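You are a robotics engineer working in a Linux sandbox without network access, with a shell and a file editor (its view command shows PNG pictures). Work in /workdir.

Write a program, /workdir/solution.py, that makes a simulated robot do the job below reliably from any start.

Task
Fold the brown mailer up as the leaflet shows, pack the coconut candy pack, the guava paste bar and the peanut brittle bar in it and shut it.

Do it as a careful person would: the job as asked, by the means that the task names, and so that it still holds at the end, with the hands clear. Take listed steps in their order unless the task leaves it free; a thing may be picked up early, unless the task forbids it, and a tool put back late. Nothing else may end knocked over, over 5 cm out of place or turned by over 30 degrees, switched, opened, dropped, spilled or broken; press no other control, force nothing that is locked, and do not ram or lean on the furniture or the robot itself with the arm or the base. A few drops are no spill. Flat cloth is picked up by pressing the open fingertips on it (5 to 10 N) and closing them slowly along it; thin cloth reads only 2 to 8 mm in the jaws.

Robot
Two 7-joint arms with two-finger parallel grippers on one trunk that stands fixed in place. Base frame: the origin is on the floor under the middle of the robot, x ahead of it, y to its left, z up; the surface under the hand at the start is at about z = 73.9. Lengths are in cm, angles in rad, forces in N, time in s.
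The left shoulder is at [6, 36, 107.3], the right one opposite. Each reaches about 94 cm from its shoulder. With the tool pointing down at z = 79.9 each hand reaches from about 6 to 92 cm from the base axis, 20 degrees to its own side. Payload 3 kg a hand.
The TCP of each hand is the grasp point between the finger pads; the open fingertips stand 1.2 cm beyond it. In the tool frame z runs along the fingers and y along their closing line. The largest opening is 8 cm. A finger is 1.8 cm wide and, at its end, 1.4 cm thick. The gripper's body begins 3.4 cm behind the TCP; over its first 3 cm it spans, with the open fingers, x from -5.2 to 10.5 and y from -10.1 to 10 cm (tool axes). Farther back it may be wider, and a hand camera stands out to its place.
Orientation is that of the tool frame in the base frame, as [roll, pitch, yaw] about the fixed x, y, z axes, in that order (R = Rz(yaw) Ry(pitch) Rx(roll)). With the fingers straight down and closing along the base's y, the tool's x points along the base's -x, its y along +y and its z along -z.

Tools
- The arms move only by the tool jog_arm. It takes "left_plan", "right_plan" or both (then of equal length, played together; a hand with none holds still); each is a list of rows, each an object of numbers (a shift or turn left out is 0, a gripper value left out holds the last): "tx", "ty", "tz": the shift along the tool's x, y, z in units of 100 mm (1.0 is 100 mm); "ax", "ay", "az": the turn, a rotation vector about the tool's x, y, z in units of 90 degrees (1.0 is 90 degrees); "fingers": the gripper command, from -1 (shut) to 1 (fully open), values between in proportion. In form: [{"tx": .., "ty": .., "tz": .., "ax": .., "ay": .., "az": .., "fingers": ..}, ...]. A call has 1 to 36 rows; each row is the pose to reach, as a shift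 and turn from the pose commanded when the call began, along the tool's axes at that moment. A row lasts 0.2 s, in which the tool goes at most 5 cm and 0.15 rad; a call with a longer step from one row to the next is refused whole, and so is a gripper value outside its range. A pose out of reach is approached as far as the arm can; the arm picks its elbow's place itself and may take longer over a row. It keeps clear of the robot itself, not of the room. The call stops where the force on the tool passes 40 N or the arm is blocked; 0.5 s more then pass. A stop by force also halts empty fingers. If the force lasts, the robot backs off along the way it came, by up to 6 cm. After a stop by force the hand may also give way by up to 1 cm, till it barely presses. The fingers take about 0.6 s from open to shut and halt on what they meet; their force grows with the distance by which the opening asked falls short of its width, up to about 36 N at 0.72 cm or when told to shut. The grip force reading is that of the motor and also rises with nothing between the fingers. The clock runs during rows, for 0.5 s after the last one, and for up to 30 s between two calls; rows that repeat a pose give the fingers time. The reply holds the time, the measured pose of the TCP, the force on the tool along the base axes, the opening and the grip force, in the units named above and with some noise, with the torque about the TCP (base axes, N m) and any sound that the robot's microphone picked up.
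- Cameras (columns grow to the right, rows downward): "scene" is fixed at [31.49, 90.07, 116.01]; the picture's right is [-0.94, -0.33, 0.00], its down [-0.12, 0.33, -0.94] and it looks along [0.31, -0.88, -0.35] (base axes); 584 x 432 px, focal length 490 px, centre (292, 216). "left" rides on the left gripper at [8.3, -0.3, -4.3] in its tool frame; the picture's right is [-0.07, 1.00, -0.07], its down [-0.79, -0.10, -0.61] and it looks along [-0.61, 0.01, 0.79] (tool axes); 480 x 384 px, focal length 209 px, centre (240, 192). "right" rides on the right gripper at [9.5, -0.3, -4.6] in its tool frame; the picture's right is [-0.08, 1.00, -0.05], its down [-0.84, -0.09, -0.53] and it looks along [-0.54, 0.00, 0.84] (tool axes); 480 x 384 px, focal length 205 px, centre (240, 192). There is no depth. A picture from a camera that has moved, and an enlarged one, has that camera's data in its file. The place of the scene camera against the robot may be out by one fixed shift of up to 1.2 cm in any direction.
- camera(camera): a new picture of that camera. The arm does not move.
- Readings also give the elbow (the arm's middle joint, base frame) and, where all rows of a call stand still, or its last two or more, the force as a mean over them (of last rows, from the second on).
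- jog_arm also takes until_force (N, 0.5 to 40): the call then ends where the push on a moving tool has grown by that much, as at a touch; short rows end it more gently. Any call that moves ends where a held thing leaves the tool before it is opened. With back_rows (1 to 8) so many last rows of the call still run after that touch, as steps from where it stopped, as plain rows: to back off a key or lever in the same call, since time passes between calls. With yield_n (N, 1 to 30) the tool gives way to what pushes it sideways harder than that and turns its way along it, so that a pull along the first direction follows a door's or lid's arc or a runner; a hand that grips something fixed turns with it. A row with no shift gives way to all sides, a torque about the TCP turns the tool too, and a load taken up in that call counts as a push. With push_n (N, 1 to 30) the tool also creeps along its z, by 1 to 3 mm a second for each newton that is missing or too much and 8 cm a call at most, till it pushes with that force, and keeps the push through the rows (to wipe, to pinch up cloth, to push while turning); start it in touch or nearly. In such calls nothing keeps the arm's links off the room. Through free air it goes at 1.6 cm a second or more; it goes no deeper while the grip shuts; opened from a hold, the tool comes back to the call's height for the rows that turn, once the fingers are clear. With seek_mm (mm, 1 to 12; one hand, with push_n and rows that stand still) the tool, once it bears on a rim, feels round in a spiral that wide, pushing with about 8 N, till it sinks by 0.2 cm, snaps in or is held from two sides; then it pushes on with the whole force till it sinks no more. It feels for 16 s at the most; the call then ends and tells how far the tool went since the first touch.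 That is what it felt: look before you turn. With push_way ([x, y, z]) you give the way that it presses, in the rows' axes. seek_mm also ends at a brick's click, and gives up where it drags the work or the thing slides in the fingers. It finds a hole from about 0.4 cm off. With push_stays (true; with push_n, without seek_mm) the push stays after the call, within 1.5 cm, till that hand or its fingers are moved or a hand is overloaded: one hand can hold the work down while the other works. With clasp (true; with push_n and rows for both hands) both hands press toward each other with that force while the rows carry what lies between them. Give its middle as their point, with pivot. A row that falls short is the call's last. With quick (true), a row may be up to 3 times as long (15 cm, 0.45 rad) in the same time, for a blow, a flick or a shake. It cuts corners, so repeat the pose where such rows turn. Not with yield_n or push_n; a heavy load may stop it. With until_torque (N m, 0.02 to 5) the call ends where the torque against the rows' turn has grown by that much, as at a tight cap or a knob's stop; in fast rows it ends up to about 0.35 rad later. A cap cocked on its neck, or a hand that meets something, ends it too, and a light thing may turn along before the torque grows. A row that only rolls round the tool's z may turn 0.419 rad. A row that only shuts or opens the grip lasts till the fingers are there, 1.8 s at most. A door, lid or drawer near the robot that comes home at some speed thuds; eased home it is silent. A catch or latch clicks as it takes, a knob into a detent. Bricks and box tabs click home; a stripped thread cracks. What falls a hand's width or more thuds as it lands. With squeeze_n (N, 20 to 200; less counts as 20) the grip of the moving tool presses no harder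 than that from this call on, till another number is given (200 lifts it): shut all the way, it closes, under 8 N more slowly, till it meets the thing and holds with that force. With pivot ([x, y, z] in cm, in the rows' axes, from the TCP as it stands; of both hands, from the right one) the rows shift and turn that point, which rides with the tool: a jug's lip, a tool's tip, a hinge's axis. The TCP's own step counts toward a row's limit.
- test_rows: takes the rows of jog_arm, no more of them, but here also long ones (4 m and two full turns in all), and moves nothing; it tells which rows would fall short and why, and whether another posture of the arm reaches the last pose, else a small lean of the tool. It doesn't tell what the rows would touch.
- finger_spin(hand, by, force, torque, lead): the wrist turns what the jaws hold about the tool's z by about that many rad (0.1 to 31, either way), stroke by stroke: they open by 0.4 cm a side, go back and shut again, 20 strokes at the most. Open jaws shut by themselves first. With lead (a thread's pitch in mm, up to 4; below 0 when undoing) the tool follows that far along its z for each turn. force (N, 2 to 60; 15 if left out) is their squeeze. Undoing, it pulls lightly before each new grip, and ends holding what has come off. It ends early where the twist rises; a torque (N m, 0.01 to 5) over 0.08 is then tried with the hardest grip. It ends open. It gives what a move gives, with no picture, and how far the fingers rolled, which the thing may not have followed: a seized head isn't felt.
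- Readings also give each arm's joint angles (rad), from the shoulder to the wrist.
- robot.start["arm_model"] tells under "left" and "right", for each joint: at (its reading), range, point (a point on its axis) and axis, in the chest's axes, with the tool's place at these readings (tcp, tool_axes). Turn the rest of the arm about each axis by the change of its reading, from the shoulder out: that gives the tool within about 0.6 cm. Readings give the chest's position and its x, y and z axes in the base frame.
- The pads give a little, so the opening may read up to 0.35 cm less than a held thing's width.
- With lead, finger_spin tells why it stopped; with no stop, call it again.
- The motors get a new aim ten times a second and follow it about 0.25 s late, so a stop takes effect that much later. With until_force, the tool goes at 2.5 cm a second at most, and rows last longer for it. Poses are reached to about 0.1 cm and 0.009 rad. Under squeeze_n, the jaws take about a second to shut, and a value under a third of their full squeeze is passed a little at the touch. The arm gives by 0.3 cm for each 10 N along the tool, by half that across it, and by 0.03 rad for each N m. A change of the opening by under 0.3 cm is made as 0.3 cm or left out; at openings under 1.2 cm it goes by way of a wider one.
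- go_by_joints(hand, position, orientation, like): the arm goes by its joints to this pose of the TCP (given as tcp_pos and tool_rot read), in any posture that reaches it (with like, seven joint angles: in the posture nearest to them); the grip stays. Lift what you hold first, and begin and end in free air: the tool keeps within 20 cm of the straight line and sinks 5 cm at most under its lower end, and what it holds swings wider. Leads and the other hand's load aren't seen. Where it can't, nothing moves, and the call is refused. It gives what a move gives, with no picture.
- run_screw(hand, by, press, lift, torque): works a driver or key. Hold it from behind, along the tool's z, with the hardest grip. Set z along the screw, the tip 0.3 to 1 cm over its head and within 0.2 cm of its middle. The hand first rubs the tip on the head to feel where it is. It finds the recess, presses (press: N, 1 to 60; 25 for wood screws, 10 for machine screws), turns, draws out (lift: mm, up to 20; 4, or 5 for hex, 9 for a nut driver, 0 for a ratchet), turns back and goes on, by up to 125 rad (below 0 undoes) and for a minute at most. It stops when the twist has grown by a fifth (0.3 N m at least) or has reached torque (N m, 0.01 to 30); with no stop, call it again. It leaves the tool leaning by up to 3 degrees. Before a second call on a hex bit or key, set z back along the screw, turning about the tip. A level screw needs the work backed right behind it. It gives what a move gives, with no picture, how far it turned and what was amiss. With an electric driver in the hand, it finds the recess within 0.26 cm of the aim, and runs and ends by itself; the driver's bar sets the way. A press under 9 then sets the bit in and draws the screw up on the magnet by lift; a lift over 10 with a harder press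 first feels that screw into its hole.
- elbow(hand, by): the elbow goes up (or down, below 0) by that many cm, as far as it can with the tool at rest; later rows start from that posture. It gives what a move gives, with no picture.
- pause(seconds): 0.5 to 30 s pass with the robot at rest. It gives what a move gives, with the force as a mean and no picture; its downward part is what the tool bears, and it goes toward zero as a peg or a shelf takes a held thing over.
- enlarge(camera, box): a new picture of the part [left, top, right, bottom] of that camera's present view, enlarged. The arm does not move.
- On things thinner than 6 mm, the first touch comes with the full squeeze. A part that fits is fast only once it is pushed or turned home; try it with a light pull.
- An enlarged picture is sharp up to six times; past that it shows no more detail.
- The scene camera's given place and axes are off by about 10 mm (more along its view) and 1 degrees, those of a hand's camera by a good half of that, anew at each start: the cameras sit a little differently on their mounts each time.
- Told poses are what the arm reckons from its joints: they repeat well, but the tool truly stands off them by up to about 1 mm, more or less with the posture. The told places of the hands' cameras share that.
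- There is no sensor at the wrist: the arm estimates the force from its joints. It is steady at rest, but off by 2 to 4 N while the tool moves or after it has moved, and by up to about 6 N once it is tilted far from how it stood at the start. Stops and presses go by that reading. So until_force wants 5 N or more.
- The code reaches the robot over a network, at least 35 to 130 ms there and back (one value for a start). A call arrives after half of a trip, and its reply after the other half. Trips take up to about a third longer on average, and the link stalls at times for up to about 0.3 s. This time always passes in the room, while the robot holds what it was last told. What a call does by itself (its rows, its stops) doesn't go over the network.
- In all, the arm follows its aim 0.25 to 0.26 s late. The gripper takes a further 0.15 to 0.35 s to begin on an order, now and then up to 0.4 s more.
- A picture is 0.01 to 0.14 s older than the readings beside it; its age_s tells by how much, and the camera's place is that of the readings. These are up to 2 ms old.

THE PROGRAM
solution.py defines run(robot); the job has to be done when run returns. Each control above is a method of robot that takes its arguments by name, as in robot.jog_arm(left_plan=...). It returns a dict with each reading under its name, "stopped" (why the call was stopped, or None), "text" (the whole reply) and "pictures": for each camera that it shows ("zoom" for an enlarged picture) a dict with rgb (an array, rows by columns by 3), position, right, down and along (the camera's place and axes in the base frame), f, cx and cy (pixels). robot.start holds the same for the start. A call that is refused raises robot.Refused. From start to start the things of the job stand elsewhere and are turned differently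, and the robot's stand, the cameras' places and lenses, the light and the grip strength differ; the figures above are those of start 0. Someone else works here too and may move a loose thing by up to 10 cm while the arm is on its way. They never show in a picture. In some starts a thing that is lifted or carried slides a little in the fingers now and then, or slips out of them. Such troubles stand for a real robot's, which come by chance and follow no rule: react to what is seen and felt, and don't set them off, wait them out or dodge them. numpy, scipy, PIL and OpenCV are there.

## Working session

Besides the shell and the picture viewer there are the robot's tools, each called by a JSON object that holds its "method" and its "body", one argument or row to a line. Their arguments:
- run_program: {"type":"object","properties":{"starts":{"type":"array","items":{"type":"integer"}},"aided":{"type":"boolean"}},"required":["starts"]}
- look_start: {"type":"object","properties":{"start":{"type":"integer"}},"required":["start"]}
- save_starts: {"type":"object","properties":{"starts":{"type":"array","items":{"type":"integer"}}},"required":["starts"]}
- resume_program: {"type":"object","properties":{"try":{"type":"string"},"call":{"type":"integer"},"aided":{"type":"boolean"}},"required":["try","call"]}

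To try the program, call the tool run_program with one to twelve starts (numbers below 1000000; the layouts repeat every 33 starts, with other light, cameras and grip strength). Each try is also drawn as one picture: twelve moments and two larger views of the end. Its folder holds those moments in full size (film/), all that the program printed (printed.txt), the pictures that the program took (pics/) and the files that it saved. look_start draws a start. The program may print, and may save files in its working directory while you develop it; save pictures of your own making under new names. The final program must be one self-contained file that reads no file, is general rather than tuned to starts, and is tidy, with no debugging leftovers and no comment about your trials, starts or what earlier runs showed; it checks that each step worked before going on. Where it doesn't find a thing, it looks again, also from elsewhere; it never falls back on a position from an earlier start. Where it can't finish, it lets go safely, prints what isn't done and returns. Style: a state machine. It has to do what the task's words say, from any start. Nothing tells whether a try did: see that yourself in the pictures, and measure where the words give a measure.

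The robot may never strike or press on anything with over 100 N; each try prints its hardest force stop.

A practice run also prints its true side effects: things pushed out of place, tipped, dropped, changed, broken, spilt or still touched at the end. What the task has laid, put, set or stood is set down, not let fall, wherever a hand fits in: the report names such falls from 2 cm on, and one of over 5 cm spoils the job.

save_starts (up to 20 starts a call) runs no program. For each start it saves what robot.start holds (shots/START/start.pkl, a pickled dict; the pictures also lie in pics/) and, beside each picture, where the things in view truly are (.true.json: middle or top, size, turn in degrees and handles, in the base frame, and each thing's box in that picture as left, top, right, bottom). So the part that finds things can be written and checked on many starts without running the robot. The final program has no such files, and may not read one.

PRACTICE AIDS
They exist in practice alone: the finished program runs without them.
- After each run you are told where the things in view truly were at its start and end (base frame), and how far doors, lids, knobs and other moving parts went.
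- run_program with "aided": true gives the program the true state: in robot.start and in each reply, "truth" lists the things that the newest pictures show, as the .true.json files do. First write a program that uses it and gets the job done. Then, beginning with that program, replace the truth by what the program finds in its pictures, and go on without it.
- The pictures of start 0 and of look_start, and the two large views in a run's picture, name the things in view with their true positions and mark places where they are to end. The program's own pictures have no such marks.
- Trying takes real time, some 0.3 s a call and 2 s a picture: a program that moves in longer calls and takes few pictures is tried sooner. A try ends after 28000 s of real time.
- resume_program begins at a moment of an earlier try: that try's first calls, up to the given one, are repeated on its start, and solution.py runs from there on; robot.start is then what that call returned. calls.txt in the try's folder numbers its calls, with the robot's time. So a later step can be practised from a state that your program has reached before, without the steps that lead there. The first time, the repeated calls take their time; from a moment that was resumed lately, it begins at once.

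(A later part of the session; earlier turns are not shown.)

{"method": "run_program", "body": {
  "starts": [120,121,122,123,124,125,126,127,128,129]
}}

```text
start 120: the program ran to its end; ended at 828 s after 399 calls; force stops 0; side effects: none; picture: runs/122_start120/film.png
truly, at the start (base frame, cm): brown mailer middle [57.3, 12.1, 74.5], turned -74.0 degrees; coconut candy pack middle [44.9, 46.4, 75.2]; brown mailer inside top [57.7, 12.2, 74.6], turned -74.0 degrees; guava paste bar middle [81.5, -10.7, 75.1], turned 164.0 degrees; peanut brittle bar middle [65.1, -21.1, 75.1], turned -106.0 degrees; leaflet middle [65.9, 53.5, 87.6], turned -68.0 degrees; brown mailer left inner wall middle [51.4, 33.0, 74.5], turned to 0.0 degrees (shut 90.0, open 0.0); brown mailer left wall top middle [52.5, 29.2, 74.5], turned to 0.0 degrees (shut 90.0, open 0.0); brown mailer left back ear middle [62.9, 26.2, 74.5], turned to 0.0 degrees (shut 90.0, open 0.0); brown mailer left outer wall middle [53.6, 25.2, 74.5], turned to -0.0 degrees (shut 90.0, open 0.0); brown mailer right inner wall middle [63.2, -8.8, 74.5], turned to 0.0 degrees (shut 90.0, open 0.0); brown mailer left lid wing middle [72.1, 28.2, 74.5], turned to 0.0 degrees (shut 90.0, open 0.0); brown mailer right wall top middle [62.1, -4.9, 74.5], turned to 0.0 degrees (shut 90.0, open 0.0); brown mailer left front ear middle [45.1, 21.2, 74.5], turned to -0.0 degrees (shut 90.0, open 0.0); brown mailer right outer wall middle [61.0, -1.0, 74.5], turned to -0.0 degrees (shut 90.0, open 0.0); brown mailer right front ear middle [51.6, -2.0, 74.5], turned to -0.0 degrees (shut 90.0, open 0.0)
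truly, at the end (base frame, cm): brown mailer right wall top middle [46.9, -13.2, 82.0], turned to 89.8 degrees (shut 90.0, open 0.0); brown mailer left wall top middle [43.4, 5.5, 82.0], turned to 87.8 degrees (shut 90.0, open 0.0); brown mailer right outer wall middle [47.0, -13.5, 78.3], turned to 89.6 degrees (shut 90.0, open 0.0); brown mailer right inner wall middle [46.9, -12.8, 78.3], turned to 89.6 degrees (shut 90.0, open 0.0); brown mailer left lid wing middle [43.8, 4.4, 79.0], turned to 96.2 degrees (shut 90.0, open 0.0); brown mailer left outer wall middle [43.3, 5.8, 78.3], turned to 89.6 degrees (shut 90.0, open 0.0); brown mailer left inner wall middle [43.4, 5.1, 78.3], turned to 91.6 degrees (shut 90.0, open 0.0); brown mailer lid middle [45.2, -3.9, 81.8], turned to 90.8 degrees (shut 90.0, open 0.0); brown mailer tuck flap middle [39.9, -4.9, 78.2], turned to 88.9 degrees (shut 90.0, open 0.0); brown mailer front wall middle [39.6, -4.9, 78.2], turned to 89.3 degrees (shut 90.0, open 0.0); brown mailer back wall middle [50.6, -2.8, 78.3], turned to 91.0 degrees (shut 90.0, open 0.0)
truly, parts that move: brown mailer left inner wall turns from 90 (shut) to 0 (open) degrees: 0 at the start, 0 to 110.5 on the way, 91.6 at the end; brown mailer left wall top turns from 90 (shut) to 0 (open) degrees: 0 at the start, -0.2 to 92.7 on the way, 87.8 at the end; brown mailer left back ear turns from 90 (shut) to 0 (open) degrees: 0 at the start, -72.7 to 154.3 on the way, 89.5 at the end; brown mailer left outer wall turns from 90 (shut) to 0 (open) degrees: -0 at the start, -0.5 to 90.4 on the way, 89.6 at the end; brown mailer right inner wall turns from 90 (shut) to 0 (open) degrees: 0 at the start, 0 to 100.1 on the way, 89.6 at the end; brown mailer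 left lid wing turns from 90 (shut) to 0 (open) degrees: 0 at the start, 0 to 164.3 on the way, 96.2 at the end; brown mailer right wall top turns from 90 (shut) to 0 (open) degrees: 0 at the start, 0 to 99.6 on the way, 89.8 at the end; brown mailer left front ear turns from 90 (shut) to 0 (open) degrees: -0 at the start, -0 to 150 on the way, 89.5 at the end
The mailer is packed and shut.

start 121: the program ran to its end; ended at 843 s after 378 calls; force stops 0; side effects: none; picture: runs/122_start121/film.png
truly, at the start (base frame, cm): brown mailer middle [56.9, -7.6, 74.2], turned -126.0 degrees; coconut candy pack middle [62.1, -38.8, 74.9]; brown mailer inside top [57.2, -7.8, 74.4], turned -126.0 degrees; guava paste bar middle [58.9, 40.6, 74.9], turned 157.0 degrees; peanut brittle bar middle [42.4, -37.2, 74.8], turned -162.0 degrees; brown mailer left front ear middle [56.5, 7.6, 74.2], turned to -0.0 degrees (shut 90.0, open 0.0); brown mailer front wall middle [49.3, -2.1, 74.2], turned to 0.0 degrees (shut 90.0, open 0.0); brown mailer left outer wall middle [64.9, 3.5, 74.2], turned to -0.0 degrees (shut 90.0, open 0.0); brown mailer left wall top middle [67.3, 6.8, 74.2], turned to 0.0 degrees (shut 90.0, open 0.0); brown mailer left inner wall middle [69.6, 10.0, 74.2], turned to 0.0 degrees (shut 90.0, open 0.0); brown mailer right back ear middle [57.4, -22.7, 74.2], turned to 0.0 degrees (shut 90.0, open 0.0); brown mailer right lid wing middle [65.2, -27.8, 74.2], turned to 0.0 degrees (shut 90.0, open 0.0); brown mailer right wall top middle [46.6, -21.9, 74.2], turned to 0.0 degrees (shut 90.0, open 0.0); brown mailer right inner wall middle [44.2, -25.2, 74.2], turned to 0.0 degrees (shut 90.0, open 0.0); brown mailer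 right outer wall middle [48.9, -18.6, 74.2], turned to -0.0 degrees (shut 90.0, open 0.0); brown mailer left back ear middle [71.5, -3.3, 74.2], turned to 0.0 degrees (shut 90.0, open 0.0)
truly, at the end (base frame, cm): brown mailer right wall top middle [45.5, -11.7, 81.7], turned to 88.0 degrees (shut 90.0, open 0.0); brown mailer left wall top middle [46.1, 7.3, 81.7], turned to 88.1 degrees (shut 90.0, open 0.0); brown mailer right outer wall middle [45.5, -12.0, 78.0], turned to 89.6 degrees (shut 90.0, open 0.0); brown mailer right inner wall middle [45.5, -11.3, 78.1], turned to 91.5 degrees (shut 90.0, open 0.0); brown mailer left lid wing middle [46.2, 6.2, 78.8], turned to 95.7 degrees (shut 90.0, open 0.0); brown mailer left outer wall middle [46.1, 7.6, 78.0], turned to 89.6 degrees (shut 90.0, open 0.0); brown mailer lid middle [45.8, -2.2, 81.6], turned to 90.4 degrees (shut 90.0, open 0.0); brown mailer left inner wall middle [46.1, 6.9, 78.1], turned to 91.4 degrees (shut 90.0, open 0.0); brown mailer tuck flap middle [40.4, -2.0, 78.0], turned to 89.2 degrees (shut 90.0, open 0.0); brown mailer front wall middle [40.1, -2.0, 77.9], turned to 89.3 degrees (shut 90.0, open 0.0); brown mailer back wall middle [51.4, -2.4, 78.0], turned to 91.0 degrees (shut 90.0, open 0.0)
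truly, parts that move: brown mailer left front ear turns from 90 (shut) to 0 (open) degrees: -0 at the start, -0 to 149.6 on the way, 89.5 at the end; brown mailer front wall turns from 90 (shut) to 0 (open) degrees: 0 at the start, -42.6 to 90.7 on the way, 89.3 at the end; brown mailer left outer wall turns from 90 (shut) to 0 (open) degrees: -0 at the start, -1.6 to 90.3 on the way, 89.6 at the end; brown mailer left wall top turns from 90 (shut) to 0 (open) degrees: 0 at the start, 0 to 99.4 on the way, 88.1 at the end; brown mailer left inner wall turns from 90 (shut) to 0 (open) degrees: 0 at the start, 0 to 110.3 on the way, 91.4 at the end; brown mailer right back ear turns from 90 (shut) to 0 (open) degrees: 0 at the start, -69.6 to 154.1 on the way, 89.5 at the end; brown mailer right lid wing turns from 90 (shut) to 0 (open) degrees: 0 at the start, 0 to 164.5 on the way, 96.5 at the end; brown mailer right wall top turns from 90 (shut) to 0 (open) degrees: 0 at the start, -0.2 to 89.9 on the way, 88 at the end
The mailer is packed and shut.

start 122: the program ran to its end; ended at 485 s after 227 calls; force stops 1, the hardest at 40 N; side effects: none; picture: runs/122_start122/film.png
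truly, at the start (base frame, cm): brown mailer middle [36.3, -12.8, 73.3], turned -91.0 degrees; coconut candy pack middle [77.0, -32.7, 74.0]; brown mailer inside top [36.7, -12.8, 73.5], turned -91.0 degrees; guava paste bar middle [44.4, 29.1, 74.0], turned -73.0 degrees; peanut brittle bar middle [50.1, -53.5, 73.9], turned -176.0 degrees; brown mailer left lid wing middle [55.1, -1.7, 73.3], turned to 0.0 degrees (shut 90.0, open 0.0); brown mailer right inner wall middle [35.7, -34.5, 73.3], turned to 0.0 degrees (shut 90.0, open 0.0); brown mailer tuck flap middle [63.8, -13.4, 73.3], turned to -0.0 degrees (shut 90.0, open 0.0); brown mailer right wall top middle [35.8, -30.5, 73.3], turned to 0.0 degrees (shut 90.0, open 0.0); leaflet middle [77.4, 28.0, 86.4], turned -94.0 degrees; brown mailer lid middle [54.9, -13.2, 73.3], turned to -0.0 degrees (shut 90.0, open 0.0); brown mailer left back ear middle [45.8, -1.0, 73.3], turned to 0.0 degrees (shut 90.0, open 0.0); brown mailer right back ear middle [45.2, -25.0, 73.3], turned to 0.0 degrees (shut 90.0, open 0.0); brown mailer right outer wall middle [35.9, -26.4, 73.3], turned to -0.0 degrees (shut 90.0, open 0.0); brown mailer right lid wing middle [54.6, -24.7, 73.3], turned to 0.0 degrees (shut 90.0, open 0.0); brown mailer back wall middle [45.7, -13.0, 73.3], turned to -0.0 degrees (shut 90.0, open 0.0)
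truly, at the end (base frame, cm): brown mailer middle [41.1, -1.9, 73.3], turned -90.0 degrees; coconut candy pack middle [77.0, -32.7, 74.0]; brown mailer inside top [41.5, -1.9, 73.5], turned -90.0 degrees; guava paste bar middle [50.0, 39.6, 74.0], turned -59.0 degrees; peanut brittle bar middle [50.1, -53.5, 73.9], turned -176.0 degrees; brown mailer left lid wing middle [47.1, 9.5, 86.2], turned to 0.4 degrees (shut 90.0, open 0.0); brown mailer tuck flap middle [47.2, -2.0, 95.2], turned to 0.0 degrees (shut 90.0, open 0.0); brown mailer lid middle [47.0, -2.0, 86.3], turned to 0.5 degrees (shut 90.0, open 0.0); brown mailer left front ear middle [38.0, 7.7, 77.0], turned to 86.6 degrees (shut 90.0, open 0.0); brown mailer right lid wing middle [46.9, -13.5, 86.2], turned to 0.8 degrees (shut 90.0, open 0.0); brown mailer left back ear middle [44.4, 7.5, 77.0], turned to 91.9 degrees (shut 90.0, open 0.0); brown mailer front wall middle [35.4, -1.9, 77.0], turned to 89.3 degrees (shut 90.0, open 0.0); brown mailer right wall top middle [41.1, -11.5, 80.8], turned to 88.6 degrees (shut 90.0, open 0.0); brown mailer left outer wall middle [41.2, 11.7, 73.3], turned to 0.2 degrees (shut 90.0, open 0.0); brown mailer back wall middle [46.9, -2.0, 77.1], turned to 88.6 degrees (shut 90.0, open 0.0); brown mailer left wall top middle [41.2, 15.8, 73.3], turned to 1.0 degrees (shut 90.0, open 0.0)
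truly, parts that move: brown mailer left lid wing turns from 90 (shut) to 0 (open) degrees: 0 at the start, 0 to 0.5 on the way, 0.4 at the end; brown mailer right inner wall turns from 90 (shut) to 0 (open) degrees: 0 at the start, 0 to 101.2 on the way, 90.8 at the end; brown mailer tuck flap turns from 90 (shut) to 0 (open) degrees: -0 at the start, -0 to 0.1 on the way, 0 at the end; brown mailer right wall top turns from 90 (shut) to 0 (open) degrees: 0 at the start, -0.2 to 91.4 on the way, 88.6 at the end; brown mailer lid turns from 90 (shut) to 0 (open) degrees: -0 at the start, -0 to 3.7 on the way, 0.5 at the end; brown mailer left back ear turns from 90 (shut) to 0 (open) degrees: 0 at the start, -71.8 to 156.9 on the way, 91.9 at the end; brown mailer right back ear turns from 90 (shut) to 0 (open) degrees: 0 at the start, -71.8 to 156.5 on the way, 89.5 at the end; brown mailer right outer wall turns from 90 (shut) to 0 (open) degrees: -0 at the start, -0.3 to 90.4 on the way, 89.6 at the end
fold_wall: stopped in row 14 (left hand): the arm was blocked (arm near the other arm); the commanded pose is now the measured one
fold_wall: stopped in row 14 (left hand): the arm was blocked (arm near the other arm); the commanded pose is now the measured one
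fold_wall: stopped in row 14 (left hand): the arm was blocked (arm near the other arm); the commanded pose is now the measured one
fold_wall: stopped in row 14 (left hand): the arm was blocked (arm near the other arm); the commanded pose is now the measured one
Not done: left wall, coconut candy pack, guava paste bar, peanut brittle bar, left wing, right wing, lid.

start 123: the program ran to its end; ended at 775 s after 378 calls; force stops 0; side effects: none; picture: runs/122_start123/film.png
truly, at the start (base frame, cm): brown mailer middle [41.0, -7.4, 74.5], turned -121.0 degrees; coconut candy pack middle [50.8, -41.2, 75.2]; brown mailer inside top [41.3, -7.6, 74.7], turned -121.0 degrees; guava paste bar middle [37.4, -53.1, 75.3], turned 34.0 degrees; peanut brittle bar middle [45.6, 23.7, 75.1], turned -125.0 degrees; brown mailer right lid wing middle [51.0, -26.8, 74.5], turned to 0.0 degrees (shut 90.0, open 0.0); brown mailer right back ear middle [42.7, -22.5, 74.5], turned to 0.0 degrees (shut 90.0, open 0.0); brown mailer left lid wing middle [62.8, -7.1, 74.5], turned to 0.0 degrees (shut 90.0, open 0.0); brown mailer left back ear middle [55.1, -1.9, 74.5], turned to 0.0 degrees (shut 90.0, open 0.0); brown mailer right inner wall middle [29.8, -26.1, 74.5], turned to 0.0 degrees (shut 90.0, open 0.0); brown mailer right wall top middle [31.9, -22.6, 74.5], turned to 0.0 degrees (shut 90.0, open 0.0); brown mailer right outer wall middle [34.0, -19.1, 74.5], turned to -0.0 degrees (shut 90.0, open 0.0); brown mailer left wall top middle [50.0, 7.7, 74.5], turned to 0.0 degrees (shut 90.0, open 0.0); brown mailer left outer wall middle [47.9, 4.2, 74.5], turned to -0.0 degrees (shut 90.0, open 0.0); brown mailer lid middle [57.0, -17.0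, 74.5], turned to -0.0 degrees (shut 90.0, open 0.0); brown mailer left inner wall middle [52.1, 11.2, 74.5], turned to 0.0 degrees (shut 90.0, open 0.0)
truly, at the end (base frame, cm): brown mailer right wall top middle [45.7, -11.4, 82.0], turned to 89.2 degrees (shut 90.0, open 0.0); brown mailer left wall top middle [45.7, 7.7, 82.0], turned to 88.5 degrees (shut 90.0, open 0.0); brown mailer left lid wing middle [45.9, 6.6, 79.0], turned to 95.4 degrees (shut 90.0, open 0.0); brown mailer right outer wall middle [45.7, -11.7, 78.3], turned to 89.6 degrees (shut 90.0, open 0.0); brown mailer right inner wall middle [45.7, -11.0, 78.3], turned to 90.3 degrees (shut 90.0, open 0.0); brown mailer left outer wall middle [45.7, 8.0, 78.3], turned to 89.6 degrees (shut 90.0, open 0.0); brown mailer left inner wall middle [45.7, 7.3, 78.3], turned to 90.9 degrees (shut 90.0, open 0.0); brown mailer lid middle [45.7, -1.9, 81.8], turned to 91.1 degrees (shut 90.0, open 0.0); brown mailer front wall middle [40.0, -1.9, 78.2], turned to 89.3 degrees (shut 90.0, open 0.0); brown mailer tuck flap middle [40.3, -1.9, 78.2], turned to 88.6 degrees (shut 90.0, open 0.0); brown mailer back wall middle [51.3, -1.9, 78.3], turned to 91.0 degrees (shut 90.0, open 0.0)
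truly, parts that move: brown mailer right lid wing turns from 90 (shut) to 0 (open) degrees: 0 at the start, 0 to 165.8 on the way, 97.2 at the end; brown mailer right back ear turns from 90 (shut) to 0 (open) degrees: 0 at the start, -70.1 to 154 on the way, 89.5 at the end; brown mailer left lid wing turns from 90 (shut) to 0 (open) degrees: 0 at the start, 0 to 163 on the way, 95.4 at the end; brown mailer left back ear turns from 90 (shut) to 0 (open) degrees: 0 at the start, -70.1 to 153.6 on the way, 89.5 at the end; brown mailer right inner wall turns from 90 (shut) to 0 (open) degrees: 0 at the start, 0 to 111.8 on the way, 90.3 at the end; brown mailer right wall top turns from 90 (shut) to 0 (open) degrees: 0 at the start, -0.2 to 90.8 on the way, 89.2 at the end; brown mailer right outer wall turns from 90 (shut) to 0 (open) degrees: -0 at the start, -0.1 to 90.4 on the way, 89.6 at the end; brown mailer left wall top turns from 90 (shut) to 0 (open) degrees: 0 at the start, 0 to 99.6 on the way, 88.5 at the end
The mailer is packed and shut.

start 124: the program ran to its end; ended at 827 s after 408 calls; force stops 0; side effects: none; picture: runs/122_start124/film.png
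truly, at the start (base frame, cm): brown mailer middle [56.3, 1.1, 74.9], turned -118.0 degrees; coconut candy pack middle [51.9, -31.3, 75.6]; brown mailer inside top [56.7, 0.9, 75.1], turned -118.0 degrees; guava paste bar middle [66.6, -25.6, 75.6], turned 177.0 degrees; peanut brittle bar middle [40.9, 38.9, 75.5], turned -57.0 degrees; brown mailer right inner wall middle [46.1, -18.0, 74.9], turned to 0.0 degrees (shut 90.0, open 0.0); brown mailer right wall top middle [48.0, -14.5, 74.9], turned to 0.0 degrees (shut 90.0, open 0.0); brown mailer right outer wall middle [49.9, -10.9, 74.9], turned to -0.0 degrees (shut 90.0, open 0.0); brown mailer right back ear middle [58.8, -13.9, 74.9], turned to 0.0 degrees (shut 90.0, open 0.0); brown mailer right front ear middle [42.5, -5.1, 74.9], turned to -0.0 degrees (shut 90.0, open 0.0); brown mailer left front ear middle [53.9, 16.1, 74.9], turned to -0.0 degrees (shut 90.0, open 0.0); brown mailer right lid wing middle [67.3, -17.8, 74.9], turned to 0.0 degrees (shut 90.0, open 0.0); brown mailer front wall middle [48.1, 5.5, 74.9], turned to -0.0 degrees (shut 90.0, open 0.0); brown mailer left outer wall middle [62.8, 13.1, 74.9], turned to -0.0 degrees (shut 90.0, open 0.0); brown mailer left wall top middle [64.7, 16.7, 74.9], turned to 0.0 degrees (shut 90.0, open 0.0); brown mailer left inner wall middle [66.6, 20.2, 74.9], turned to 0.0 degrees (shut 90.0, open 0.0)
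truly, at the end (base frame, cm): brown mailer right wall top middle [45.6, -11.8, 82.4], turned to 88.0 degrees (shut 90.0, open 0.0); brown mailer left wall top middle [45.8, 7.2, 82.4], turned to 89.2 degrees (shut 90.0, open 0.0); brown mailer left lid wing middle [45.9, 6.1, 79.5], turned to 97.0 degrees (shut 90.0, open 0.0); brown mailer right inner wall middle [45.6, -11.4, 78.7], turned to 91.5 degrees (shut 90.0, open 0.0); brown mailer left outer wall middle [45.8, 7.6, 78.7], turned to 89.6 degrees (shut 90.0, open 0.0); brown mailer left inner wall middle [45.8, 6.9, 78.7], turned to 90.3 degrees (shut 90.0, open 0.0); brown mailer lid middle [45.7, -2.3, 82.3], turned to 90.3 degrees (shut 90.0, open 0.0); brown mailer tuck flap middle [40.3, -2.2, 78.8], turned to 89.4 degrees (shut 90.0, open 0.0); brown mailer front wall middle [40.0, -2.2, 78.6], turned to 89.3 degrees (shut 90.0, open 0.0); brown mailer back wall middle [51.3, -2.3, 78.7], turned to 91.0 degrees (shut 90.0, open 0.0)
truly, parts that move: brown mailer right inner wall turns from 90 (shut) to 0 (open) degrees: 0 at the start, 0 to 111.1 on the way, 91.5 at the end; brown mailer right wall top turns from 90 (shut) to 0 (open) degrees: 0 at the start, -0.2 to 89.3 on the way, 88 at the end; brown mailer right outer wall turns from 90 (shut) to 0 (open) degrees: -0 at the start, -0.2 to 90.4 on the way, 89.6 at the end; brown mailer right back ear turns from 90 (shut) to 0 (open) degrees: 0 at the start, -69.3 to 154.7 on the way, 89.5 at the end; brown mailer right front ear turns from 90 (shut) to 0 (open) degrees: -0 at the start, -0 to 149.7 on the way, 89.5 at the end; brown mailer left front ear turns from 90 (shut) to 0 (open) degrees: -0 at the start, -0 to 149.3 on the way, 89.5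 at the end; brown mailer right lid wing turns from 90 (shut) to 0 (open) degrees: 0 at the start, 0 to 164.6 on the way, 96.5 at the end; brown mailer front wall turns from 90 (shut) to 0 (open) degrees: -0 at the start, -43.5 to 90.4 on the way, 89.3 at the end
The mailer is packed and shut.

start 125: the program ran to its end; ended at 860 s after 413 calls; force stops 0; side effects: none; picture: runs/122_start125/film.png
truly, at the start (base frame, cm): brown mailer middle [54.3, -10.6, 74.5], turned 126.0 degrees; coconut candy pack middle [46.6, -52.5, 75.2]; brown mailer inside top [54.0, -10.9, 74.7], turned 126.0 degrees; guava paste bar middle [21.7, -60.8, 75.2], turned -123.0 degrees; peanut brittle bar middle [48.5, 18.6, 75.2], turned 136.0 degrees; brown mailer front wall middle [61.9, -5.1, 74.5], turned to 0.0 degrees (shut 90.0, open 0.0); brown mailer right front ear middle [54.7, 4.5, 74.5], turned to -0.0 degrees (shut 90.0, open 0.0); brown mailer left front ear middle [68.9, -14.9, 74.5], turned to -0.0 degrees (shut 90.0, open 0.0); brown mailer right outer wall middle [46.3, 0.3, 74.5], turned to -0.0 degrees (shut 90.0, open 0.0); leaflet middle [88.5, 5.0, 87.6], turned -97.0 degrees; brown mailer right wall top middle [43.9, 3.6, 74.5], turned to 0.0 degrees (shut 90.0, open 0.0); brown mailer left lid wing middle [46.1, -30.9, 74.5], turned to 0.0 degrees (shut 90.0, open 0.0); brown mailer left outer wall middle [62.3, -21.6, 74.5], turned to -0.0 degrees (shut 90.0, open 0.0); brown mailer back wall middle [46.7, -16.2, 74.5], turned to -0.0 degrees (shut 90.0, open 0.0); brown mailer right inner wall middle [41.5, 6.9, 74.5], turned to 0.0 degrees (shut 90.0, open 0.0); brown mailer tuck flap middle [32.1, -26.9, 74.5], turned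 to -0.0 degrees (shut 90.0, open 0.0)
truly, at the end (base frame, cm): brown mailer left wall top middle [44.9, 7.4, 82.0], turned to 89.2 degrees (shut 90.0, open 0.0); brown mailer left lid wing middle [45.1, 6.3, 79.1], turned to 96.1 degrees (shut 90.0, open 0.0); brown mailer left outer wall middle [44.9, 7.8, 78.3], turned to 89.6 degrees (shut 90.0, open 0.0); brown mailer left inner wall middle [44.9, 7.0, 78.3], turned to 90.3 degrees (shut 90.0, open 0.0); brown mailer lid middle [45.0, -2.1, 81.9], turned to 90.1 degrees (shut 90.0, open 0.0); brown mailer tuck flap middle [39.6, -2.1, 78.4], turned to 89.6 degrees (shut 90.0, open 0.0); brown mailer front wall middle [39.3, -2.1, 78.3], turned to 89.3 degrees (shut 90.0, open 0.0); brown mailer back wall middle [50.6, -2.1, 78.3], turned to 91.0 degrees (shut 90.0, open 0.0); brown mailer right wall top middle [45.1, -11.6, 82.0], turned to 88.4 degrees (shut 90.0, open 0.0); brown mailer right lid wing middle [45.2, -10.5, 79.1], turned to 95.6 degrees (shut 90.0, open 0.0); brown mailer right inner wall middle [45.1, -11.2, 78.4], turned to 91.0 degrees (shut 90.0, open 0.0); brown mailer right outer wall middle [45.1, -11.9, 78.3], turned to 89.6 degrees (shut 90.0, open 0.0)
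truly, parts that move: brown mailer front wall turns from 90 (shut) to 0 (open) degrees: 0 at the start, -43.9 to 90.6 on the way, 89.3 at the end; brown mailer right front ear turns from 90 (shut) to 0 (open) degrees: -0 at the start, -0 to 148.2 on the way, 89.5 at the end; brown mailer left front ear turns from 90 (shut) to 0 (open) degrees: -0 at the start, -0 to 150.2 on the way, 89.5 at the end; brown mailer right outer wall turns from 90 (shut) to 0 (open) degrees: -0 at the start, -0.3 to 90.4 on the way, 89.6 at the end; brown mailer right wall top turns from 90 (shut) to 0 (open) degrees: 0 at the start, -0.2 to 92.7 on the way, 88.4 at the end; brown mailer left lid wing turns from 90 (shut) to 0 (open) degrees: 0 at the start, 0 to 163.6 on the way, 96.1 at the end; brown mailer left outer wall turns from 90 (shut) to 0 (open) degrees: -0 at the start, -1.6 to 90.3 on the way, 89.6 at the end; brown mailer back wall turns from 90 (shut) to 0 (open) degrees: -0 at the start, -0 to 160.8 on the way, 91 at the end
The mailer is packed and shut.

start 126: the program ran to its end; ended at 839 s after 411 calls; force stops 0; side effects: none; picture: runs/122_start126/film.png
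truly, at the start (base frame, cm): brown mailer middle [54.0, 7.5, 73.2], turned -94.0 degrees; coconut candy pack middle [69.5, -26.6, 73.9]; brown mailer inside top [54.4, 7.5, 73.3], turned -94.0 degrees; guava paste bar middle [42.5, 33.2, 73.9], turned -142.0 degrees; peanut brittle bar middle [48.9, -25.9, 73.9], turned 79.0 degrees; brown mailer right inner wall middle [52.5, -14.1, 73.2], turned to 0.0 degrees (shut 90.0, open 0.0); brown mailer right wall top middle [52.8, -10.1, 73.2], turned to 0.0 degrees (shut 90.0, open 0.0); brown mailer right outer wall middle [53.1, -6.0, 73.2], turned to -0.0 degrees (shut 90.0, open 0.0); brown mailer left wall top middle [55.3, 25.2, 73.2], turned to 0.0 degrees (shut 90.0, open 0.0); brown mailer left outer wall middle [55.0, 21.1, 73.2], turned to -0.0 degrees (shut 90.0, open 0.0); brown mailer left inner wall middle [55.6, 29.2, 73.2], turned to 0.0 degrees (shut 90.0, open 0.0); brown mailer right back ear middle [62.4, -5.1, 73.2], turned to 0.0 degrees (shut 90.0, open 0.0); brown mailer left front ear middle [45.6, 20.2, 73.2], turned to -0.0 degrees (shut 90.0, open 0.0); brown mailer left back ear middle [64.1, 18.9, 73.2], turned to 0.0 degrees (shut 90.0, open 0.0); brown mailer right front ear middle [43.9, -3.8, 73.2], turned to -0.0 degrees (shut 90.0, open 0.0); brown mailer right lid wing middle [71.8, -5.2, 73.2], turned to 0.0 degrees (shut 90.0, open 0.0)
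truly, at the end (base frame, cm): brown mailer right wall top middle [45.4, -11.7, 80.7], turned to 89.5 degrees (shut 90.0, open 0.0); brown mailer left wall top middle [45.3, 7.4, 80.7], turned to 88.6 degrees (shut 90.0, open 0.0); brown mailer right lid wing middle [45.5, -10.5, 77.9], turned to 96.8 degrees (shut 90.0, open 0.0); brown mailer left lid wing middle [45.4, 6.4, 77.9], turned to 93.5 degrees (shut 90.0, open 0.0); brown mailer right outer wall middle [45.4, -12.0, 77.0], turned to 89.6 degrees (shut 90.0, open 0.0); brown mailer right inner wall middle [45.4, -11.3, 77.0], turned to 89.9 degrees (shut 90.0, open 0.0); brown mailer left outer wall middle [45.3, 7.7, 77.0], turned to 89.6 degrees (shut 90.0, open 0.0); brown mailer lid middle [45.4, -2.2, 80.7], turned to 89.1 degrees (shut 90.0, open 0.0); brown mailer left inner wall middle [45.3, 7.0, 77.0], turned to 90.9 degrees (shut 90.0, open 0.0); brown mailer tuck flap middle [40.0, -2.2, 77.2], turned to 90.6 degrees (shut 90.0, open 0.0); brown mailer front wall middle [39.7, -2.2, 76.9], turned to 89.3 degrees (shut 90.0, open 0.0); brown mailer back wall middle [51.0, -2.1, 76.9], turned to 91.0 degrees (shut 90.0, open 0.0)
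truly, parts that move: brown mailer right inner wall turns from 90 (shut) to 0 (open) degrees: 0 at the start, 0 to 99.9 on the way, 89.9 at the end; brown mailer right wall top turns from 90 (shut) to 0 (open) degrees: 0 at the start, -0.2 to 91.4 on the way, 89.5 at the end; brown mailer right outer wall turns from 90 (shut) to 0 (open) degrees: -0 at the start, -0.3 to 90.3 on the way, 89.6 at the end; brown mailer left wall top turns from 90 (shut) to 0 (open) degrees: 0 at the start, 0 to 99.6 on the way, 88.6 at the end; brown mailer left outer wall turns from 90 (shut) to 0 (open) degrees: -0 at the start, -1.3 to 90.3 on the way, 89.6 at the end; brown mailer left inner wall turns from 90 (shut) to 0 (open) degrees: 0 at the start, 0 to 110.5 on the way, 90.9 at the end; brown mailer right back ear turns from 90 (shut) to 0 (open) degrees: 0 at the start, -71.5 to 152.6 on the way, 89.5 at the end; brown mailer left front ear turns from 90 (shut) to 0 (open) degrees: -0 at the start, -0 to 149.8 on the way, 89.5 at the end
The mailer is packed and shut.

start 127: the program ran to its end; ended at 898 s after 437 calls; force stops 0; side effects: none; picture: runs/122_start127/film.png
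truly, at the start (base frame, cm): brown mailer middle [53.2, 4.5, 73.7], turned -100.0 degrees; coconut candy pack middle [62.8, -34.5, 74.4]; brown mailer inside top [53.6, 4.5, 73.9], turned -100.0 degrees; guava paste bar middle [35.3, 40.7, 74.4], turned -28.0 degrees; peanut brittle bar middle [65.9, -26.1, 74.3], turned 9.0 degrees; brown mailer left front ear middle [46.1, 18.0, 73.7], turned to -0.0 degrees (shut 90.0, open 0.0); brown mailer left wall top middle [56.2, 22.0, 73.7], turned to 0.0 degrees (shut 90.0, open 0.0); brown mailer left outer wall middle [55.5, 17.9, 73.7], turned to -0.0 degrees (shut 90.0, open 0.0); brown mailer left inner wall middle [56.9, 25.9, 73.7], turned to 0.0 degrees (shut 90.0, open 0.0); brown mailer right inner wall middle [49.6, -16.9, 73.7], turned to 0.0 degrees (shut 90.0, open 0.0); brown mailer left back ear middle [64.4, 14.8, 73.7], turned to 0.0 degrees (shut 90.0, open 0.0); brown mailer front wall middle [44.0, 6.1, 73.7], turned to 0.0 degrees (shut 90.0, open 0.0); brown mailer right wall top middle [50.2, -12.9, 73.7], turned to 0.0 degrees (shut 90.0, open 0.0); brown mailer right outer wall middle [50.9, -8.9, 73.7], turned to -0.0 degrees (shut 90.0, open 0.0); brown mailer back wall middle [62.5, 2.9, 73.7], turned to -0.0 degrees (shut 90.0, open 0.0); leaflet middle [73.2, 42.9, 86.8], turned -73.0 degrees
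truly, at the end (base frame, cm): brown mailer right wall top middle [46.9, -11.3, 81.2], turned to 87.9 degrees (shut 90.0, open 0.0); brown mailer left wall top middle [45.5, 7.7, 81.2], turned to 89.6 degrees (shut 90.0, open 0.0); brown mailer right outer wall middle [46.9, -11.6, 77.5], turned to 89.6 degrees (shut 90.0, open 0.0); brown mailer right inner wall middle [46.8, -10.9, 77.6], turned to 91.5 degrees (shut 90.0, open 0.0); brown mailer left lid wing middle [45.7, 6.5, 78.3], turned to 96.7 degrees (shut 90.0, open 0.0); brown mailer left outer wall middle [45.5, 8.0, 77.5], turned to 89.6 degrees (shut 90.0, open 0.0); brown mailer left inner wall middle [45.5, 7.3, 77.5], turned to 89.8 degrees (shut 90.0, open 0.0); brown mailer lid middle [46.2, -1.8, 81.1], turned to 90.4 degrees (shut 90.0, open 0.0); brown mailer tuck flap middle [40.8, -2.2, 77.5], turned to 89.3 degrees (shut 90.0, open 0.0); brown mailer front wall middle [40.5, -2.2, 77.4], turned to 89.3 degrees (shut 90.0, open 0.0); brown mailer back wall middle [51.8, -1.4, 77.5], turned to 91.0 degrees (shut 90.0, open 0.0)
truly, parts that move: brown mailer left front ear turns from 90 (shut) to 0 (open) degrees: -0 at the start, -0 to 149.5 on the way, 89.5 at the end; brown mailer left wall top turns from 90 (shut) to 0 (open) degrees: 0 at the start, 0 to 99.5 on the way, 89.6 at the end; brown mailer left outer wall turns from 90 (shut) to 0 (open) degrees: -0 at the start, -1.7 to 90.3 on the way, 89.6 at the end; brown mailer left inner wall turns from 90 (shut) to 0 (open) degrees: 0 at the start, 0 to 98.6 on the way, 89.8 at the end; brown mailer right inner wall turns from 90 (shut) to 0 (open) degrees: 0 at the start, 0 to 110.6 on the way, 91.5 at the end; brown mailer left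 back ear turns from 90 (shut) to 0 (open) degrees: 0 at the start, -69.1 to 155 on the way, 89.5 at the end; brown mailer front wall turns from 90 (shut) to 0 (open) degrees: 0 at the start, -42.8 to 90.4 on the way, 89.3 at the end; brown mailer right wall top turns from 90 (shut) to 0 (open) degrees: 0 at the start, -0.2 to 89.4 on the way, 87.9 at the end
lift_front: the mailer does not lie at the table's edge
pack_sweet: stopped in row 4 (right hand): the held thing left the tool; the commanded pose is now the measured one
The mailer is packed and shut.

start 128: the program ran to its end; ended at 754 s after 406 calls; force stops 0; side effects: none; picture: runs/122_start128/film.png
truly, at the start (base frame, cm): brown mailer middle [54.1, -3.7, 75.0], turned 22.0 degrees; coconut candy pack middle [51.2, -33.4, 75.7]; brown mailer inside top [54.0, -3.4, 75.1], turned 22.0 degrees; guava paste bar middle [50.8, -43.3, 75.7], turned 84.0 degrees; peanut brittle bar middle [39.0, 43.9, 75.6], turned 153.0 degrees; brown mailer left front ear middle [46.6, -16.9, 75.0], turned to -0.0 degrees (shut 90.0, open 0.0); brown mailer lid middle [47.0, 13.5, 75.0], turned to -0.0 degrees (shut 90.0, open 0.0); brown mailer tuck flap middle [43.6, 21.7, 75.0], turned to -0.0 degrees (shut 90.0, open 0.0); brown mailer right lid wing middle [57.7, 17.8, 75.0], turned to 0.0 degrees (shut 90.0, open 0.0); brown mailer back wall middle [50.5, 5.0, 75.0], turned to -0.0 degrees (shut 90.0, open 0.0); brown mailer front wall middle [57.7, -12.4, 75.0], turned to 0.0 degrees (shut 90.0, open 0.0); brown mailer right back ear middle [61.7, 9.4, 75.0], turned to 0.0 degrees (shut 90.0, open 0.0); brown mailer left outer wall middle [41.6, -8.9, 75.0], turned to -0.0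 degrees (shut 90.0, open 0.0); brown mailer left wall top middle [37.8, -10.5, 75.0], turned to 0.0 degrees (shut 90.0, open 0.0); brown mailer left inner wall middle [34.1, -12.0, 75.0], turned to 0.0 degrees (shut 90.0, open 0.0); brown mailer left lid wing middle [36.4, 9.1, 75.0], turned to 0.0 degrees (shut 90.0, open 0.0)
truly, at the end (base frame, cm): brown mailer middle [46.8, -1.7, 75.0], turned -90.0 degrees; coconut candy pack middle [63.0, -39.0, 75.7]; brown mailer inside top [47.2, -1.7, 75.1], turned -90.0 degrees; guava paste bar middle [50.5, -46.6, 75.7], turned 80.0 degrees; peanut brittle bar middle [39.0, 43.9, 75.6], turned 153.0 degrees; brown mailer left lid wing middle [56.5, 9.8, 86.1], turned to 0.8 degrees (shut 90.0, open 0.0); brown mailer left wall top middle [46.8, 7.8, 82.5], turned to 88.5 degrees (shut 90.0, open 0.0); brown mailer right lid wing middle [56.6, -13.2, 86.1], turned to 0.7 degrees (shut 90.0, open 0.0); brown mailer left outer wall middle [46.8, 8.2, 78.8], turned to 89.6 degrees (shut 90.0, open 0.0); enamel mug middle [73.4, -61.5, 79.1], turned -141.0 degrees; brown mailer tuck flap middle [60.1, -1.7, 93.0], turned to 60.0 degrees (shut 90.0, open 0.0); brown mailer right wall top middle [46.8, -11.2, 82.5], turned to 88.5 degrees (shut 90.0, open 0.0); brown mailer lid middle [56.6, -1.7, 86.1], turned to -48.8 degrees (shut 90.0, open 0.0); brown mailer right back ear middle [49.9, -11.2, 78.6], turned to 89.5 degrees (shut 90.0, open 0.0); brown mailer front wall middle [41.1, -1.7, 78.7], turned to 90.1 degrees (shut 90.0, open 0.0); brown mailer right inner wall middle [46.8, -10.8, 78.8], turned to 90.9 degrees (shut 90.0, open 0.0)
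truly, parts that move: brown mailer left front ear turns from 90 (shut) to 0 (open) degrees: -0 at the start, -0 to 151.8 on the way, 89.5 at the end; brown mailer lid turns from 90 (shut) to 0 (open) degrees: -0 at the start, -85.8 to 2.1 on the way, -48.8 at the end; brown mailer tuck flap turns from 90 (shut) to 0 (open) degrees: -0 at the start, -0.2 to 106.9 on the way, 60 at the end; brown mailer right lid wing turns from 90 (shut) to 0 (open) degrees: 0 at the start, 0 to 1.1 on the way, 0.7 at the end; brown mailer back wall turns from 90 (shut) to 0 (open) degrees: -0 at the start, -0 to 160.1 on the way, 89.6 at the end; brown mailer front wall turns from 90 (shut) to 0 (open) degrees: 0 at the start, -42.7 to 90.2 on the way, 90.1 at the end; brown mailer right back ear turns from 90 (shut) to 0 (open) degrees: 0 at the start, -70.5 to 155 on the way, 89.5 at the end; brown mailer left outer wall turns from 90 (shut) to 0 (open) degrees: -0 at the start, -1.9 to 90.3 on the way, 89.6 at the end
pack_sweet: the coconut candy pack does not keep its place
pack_sweet: the coconut candy pack does not keep its place
pack_sweet: the coconut candy pack does not keep its place
pack_sweet: the coconut candy pack does not keep its place
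Not done: coconut candy pack, guava paste bar, peanut brittle bar, left wing, right wing, lid.

start 129: the program ran to its end; ended at 821 s after 415 calls; force stops 0; side effects: none; picture: runs/122_start129/film.png
truly, at the start (base frame, cm): brown mailer middle [43.8, 2.9, 75.0], turned -113.0 degrees; coconut candy pack middle [54.3, -29.4, 75.7]; brown mailer inside top [44.1, 2.7, 75.2], turned -113.0 degrees; guava paste bar middle [65.7, -31.5, 75.8], turned -128.0 degrees; peanut brittle bar middle [40.4, 38.6, 75.8], turned 136.0 degrees; brown mailer left wall top middle [50.7, 19.2, 75.0], turned to 0.0 degrees (shut 90.0, open 0.0); brown mailer left inner wall middle [52.3, 22.9, 75.0], turned to 0.0 degrees (shut 90.0, open 0.0); brown mailer left outer wall middle [49.1, 15.4, 75.0], turned to -0.0 degrees (shut 90.0, open 0.0); brown mailer right back ear middle [47.6, -11.8, 75.0], turned to 0.0 degrees (shut 90.0, open 0.0); brown mailer right lid wing middle [56.4, -15.0, 75.0], turned to 0.0 degrees (shut 90.0, open 0.0); brown mailer right inner wall middle [35.3, -17.1, 75.0], turned to 0.0 degrees (shut 90.0, open 0.0); brown mailer left front ear middle [40.0, 17.6, 75.0], turned to -0.0 degrees (shut 90.0, open 0.0); brown mailer right wall top middle [36.8, -13.4, 75.0], turned to 0.0 degrees (shut 90.0, open 0.0); brown mailer left back ear middle [57.0, 10.3, 75.0], turned to 0.0 degrees (shut 90.0, open 0.0); brown mailer right outer wall middle [38.4, -9.6, 75.0], turned to -0.0 degrees (shut 90.0, open 0.0); brown mailer front wall middle [35.2, 6.6, 75.0], turned to 0.0 degrees (shut 90.0, open 0.0)
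truly, at the end (base frame, cm): brown mailer right wall top middle [44.1, -13.5, 82.6], turned to 90.0 degrees (shut 90.0, open 0.0); brown mailer left wall top middle [42.6, 5.5, 82.6], turned to 88.6 degrees (shut 90.0, open 0.0); brown mailer right outer wall middle [44.1, -13.8, 78.8], turned to 89.6 degrees (shut 90.0, open 0.0); brown mailer left lid wing middle [42.8, 4.4, 79.6], turned to 94.8 degrees (shut 90.0, open 0.0); brown mailer right inner wall middle [44.0, -13.1, 78.9], turned to 89.5 degrees (shut 90.0, open 0.0); brown mailer left outer wall middle [42.6, 5.8, 78.8], turned to 89.6 degrees (shut 90.0, open 0.0); brown mailer left inner wall middle [42.6, 5.1, 78.9], turned to 90.8 degrees (shut 90.0, open 0.0); brown mailer lid middle [43.4, -4.0, 82.4], turned to 90.4 degrees (shut 90.0, open 0.0); brown mailer tuck flap middle [38.0, -4.4, 78.9], turned to 89.3 degrees (shut 90.0, open 0.0); brown mailer front wall middle [37.7, -4.5, 78.8], turned to 89.3 degrees (shut 90.0, open 0.0); brown mailer back wall middle [48.9, -3.6, 78.8], turned to 91.0 degrees (shut 90.0, open 0.0)
truly, parts that move: brown mailer left wall top turns from 90 (shut) to 0 (open) degrees: 0 at the start, -0.2 to 93.7 on the way, 88.6 at the end; brown mailer left inner wall turns from 90 (shut) to 0 (open) degrees: 0 at the start, 0 to 100.8 on the way, 90.8 at the end; brown mailer left outer wall turns from 90 (shut) to 0 (open) degrees: -0 at the start, -1.3 to 90.3 on the way, 89.6 at the end; brown mailer right back ear turns from 90 (shut) to 0 (open) degrees: 0 at the start, -70.3 to 154.2 on the way, 89.5 at the end; brown mailer right lid wing turns from 90 (shut) to 0 (open) degrees: 0 at the start, 0 to 164.1 on the way, 96.4 at the end; brown mailer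 right inner wall turns from 90 (shut) to 0 (open) degrees: 0 at the start, 0 to 99.6 on the way, 89.5 at the end; brown mailer left front ear turns from 90 (shut) to 0 (open) degrees: -0 at the start, -0 to 150.4 on the way, 89.5 at the end; brown mailer right wall top turns from 90 (shut) to 0 (open) degrees: 0 at the start, 0 to 99.5 on the way, 90 at the end
pack_sweet: stopped in row 7 (right hand): the held thing left the tool; the commanded pose is now the measured one
The mailer is packed and shut.
```

```bash
cd /workdir && ls runs/122_start122; sed -n '188,228p' runs/122_start122/calls.txt | cut -c1-170; echo; sed -n '290,330p' runs/122_start128/calls.txt | cut -c1-120; ls runs/122_start128/pics | grep png | tail -60 | tr '\n' ' '
```

```text
calls.txt
film
film.png
pics
printed.txt
solution.py
188 398.6 s jog_arm
189 400.2 s pause
190 402.0 s jog_arm
191 404.1 s jog_arm
192 404.2 s camera
193 409.4 s jog_arm
194 410.4 s jog_arm
195 413.9 s jog_arm
196 415.5 s jog_arm
197 418.6 s go_by_joints
198 420.8 s jog_arm
199 421.6 s jog_arm
200 423.0 s jog_arm
201 423.1 s camera
202 428.1 s jog_arm
203 429.3 s jog_arm
204 432.9 s jog_arm
205 434.6 s jog_arm
206 440.2 s go_by_joints
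207 442.4 s jog_arm
208 443.1 s jog_arm
209 444.5 s jog_arm
210 444.6 s camera
211 449.7 s jog_arm
212 450.9 s jog_arm
213 454.4 s jog_arm
214 456.2 s jog_arm
215 461.5 s go_by_joints
216 463.6 s jog_arm
217 464.4 s jog_arm
218 465.8 s jog_arm
219 465.9 s camera
220 470.9 s jog_arm
221 472.1 s jog_arm
222 475.6 s jog_arm
223 476.4 s jog_arm
224 477.6 s jog_arm
225 481.2 s jog_arm
226 482.1 s jog_arm
227 484.5 s jog_arm

290 620.0 s jog_arm
291 620.1 s camera
292 621.9 s jog_arm
293 621.9 s camera
294 624.1 s jog_arm
295 624.2 s camera
296 625.6 s jog_arm
297 626.4 s jog_arm
298 627.3 s jog_arm
299 630.1 s jog_arm
300 633.1 s jog_arm
301 633.9 s jog_arm
302 635.3 s jog_arm
303 635.3 s camera
304 638.5 s jog_arm
305 638.6 s camera
306 640.4 s jog_arm
307 640.4 s camera
308 642.6 s jog_arm
309 642.7 s camera
310 644.1 s jog_arm
311 645.7 s jog_arm
312 645.8 s camera
313 647.7 s jog_arm
314 647.8 s camera
315 650.0 s jog_arm
316 650.1 s camera
317 651.5 s jog_arm
318 653.2 s jog_arm
319 653.3 s camera
320 655.0 s jog_arm
321 655.1 s camera
322 657.3 s jog_arm
323 657.4 s camera
324 658.8 s jog_arm
325 660.4 s jog_arm
326 660.4 s camera
327 662.2 s jog_arm
328 662.3 s camera
329 664.5 s jog_arm
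330 664.5 s camera
193_left.png 210_left.png 217_right.png 233_right.png 262_right.png 269_left.png 296_left.png 306_left.png 312_right.png 314_right.png 316_right.png 318_right.png 321_right.png 323_right.png 325_right.png 328_right.png 330_right.png 332_right.png 336_right.png 338_right.png 340_right.png 348_right.png 350_right.png 352_right.png 354_right.png 357_right.png 359_right.png 361_right.png 365_right.png 367_right.png 369_right.png 372_right.png 374_right.png 376_right.png 386_right.png 388_right.png 390_right.png 392_right.png 396_right.png 398_right.png 400_right.png 403_right.png 405_right.png 407_right.png 410_right.png 412_right.png 414_right.png 422_right.png 424_right.png 426_right.png 429_right.png 432_right.png 434_right.png 436_right.png 439_right.png 441_right.png 443_right.png 446_right.png 448_right.png 450_right.png 
```

View /workdir/runs/122_start122/film.png

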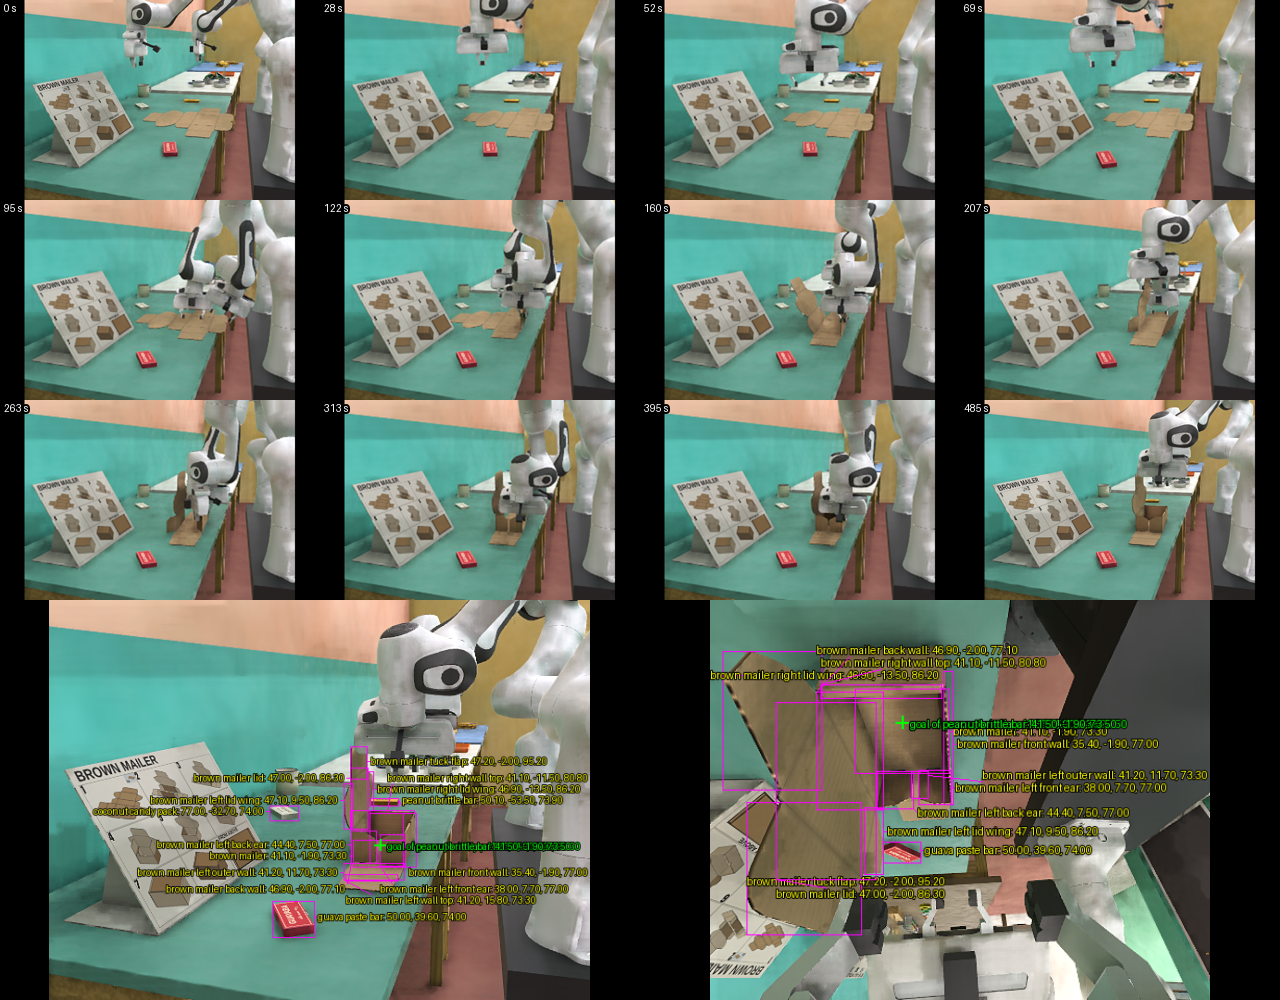

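```bash
cd /workdir && python3 - <<'EOF'
from PIL import Image
W=Image.new('RGB',(1440,384),'white')
for i,n in enumerate((321,323,325)):
    W.paste(Image.open(f'runs/122_start128/pics/{n}_right.png'),(i*480,0))
W.save('tmp/a.png')
EOF
cat runs/122_start128/pics/325_right.json; echo; ls runs | grep -E "start(23|56|89)$" | tail -4; grep -h "^work" runs/118_start89/log.txt; grep -h -E "^fold_wall" runs/118_start89/log.txt
```

```text
{"position": [51.59, -37.17, 81.13], "right": [0.1572, 0.987, 0.0349], "down": [0.6367, -0.1283, 0.7603], "along": [0.7548, -0.0973, -0.6487], "f": 202.3, "cx": 240.0, "cy": 192.0, "age_s": 0.032}
020_start23
021_start23
022_start23
118_start89
work [ 41  -2 -90] [ 39.38  -9.5  -90.  ] left
fold_wall #154 t341  [-0.04 -0.06 -0.0 0.2] {'gap': (16.9, 143)}
fold_wall #175 t391  [-0.10 -0.03 -0.0 0.3] {'seat_wall': 27}
```

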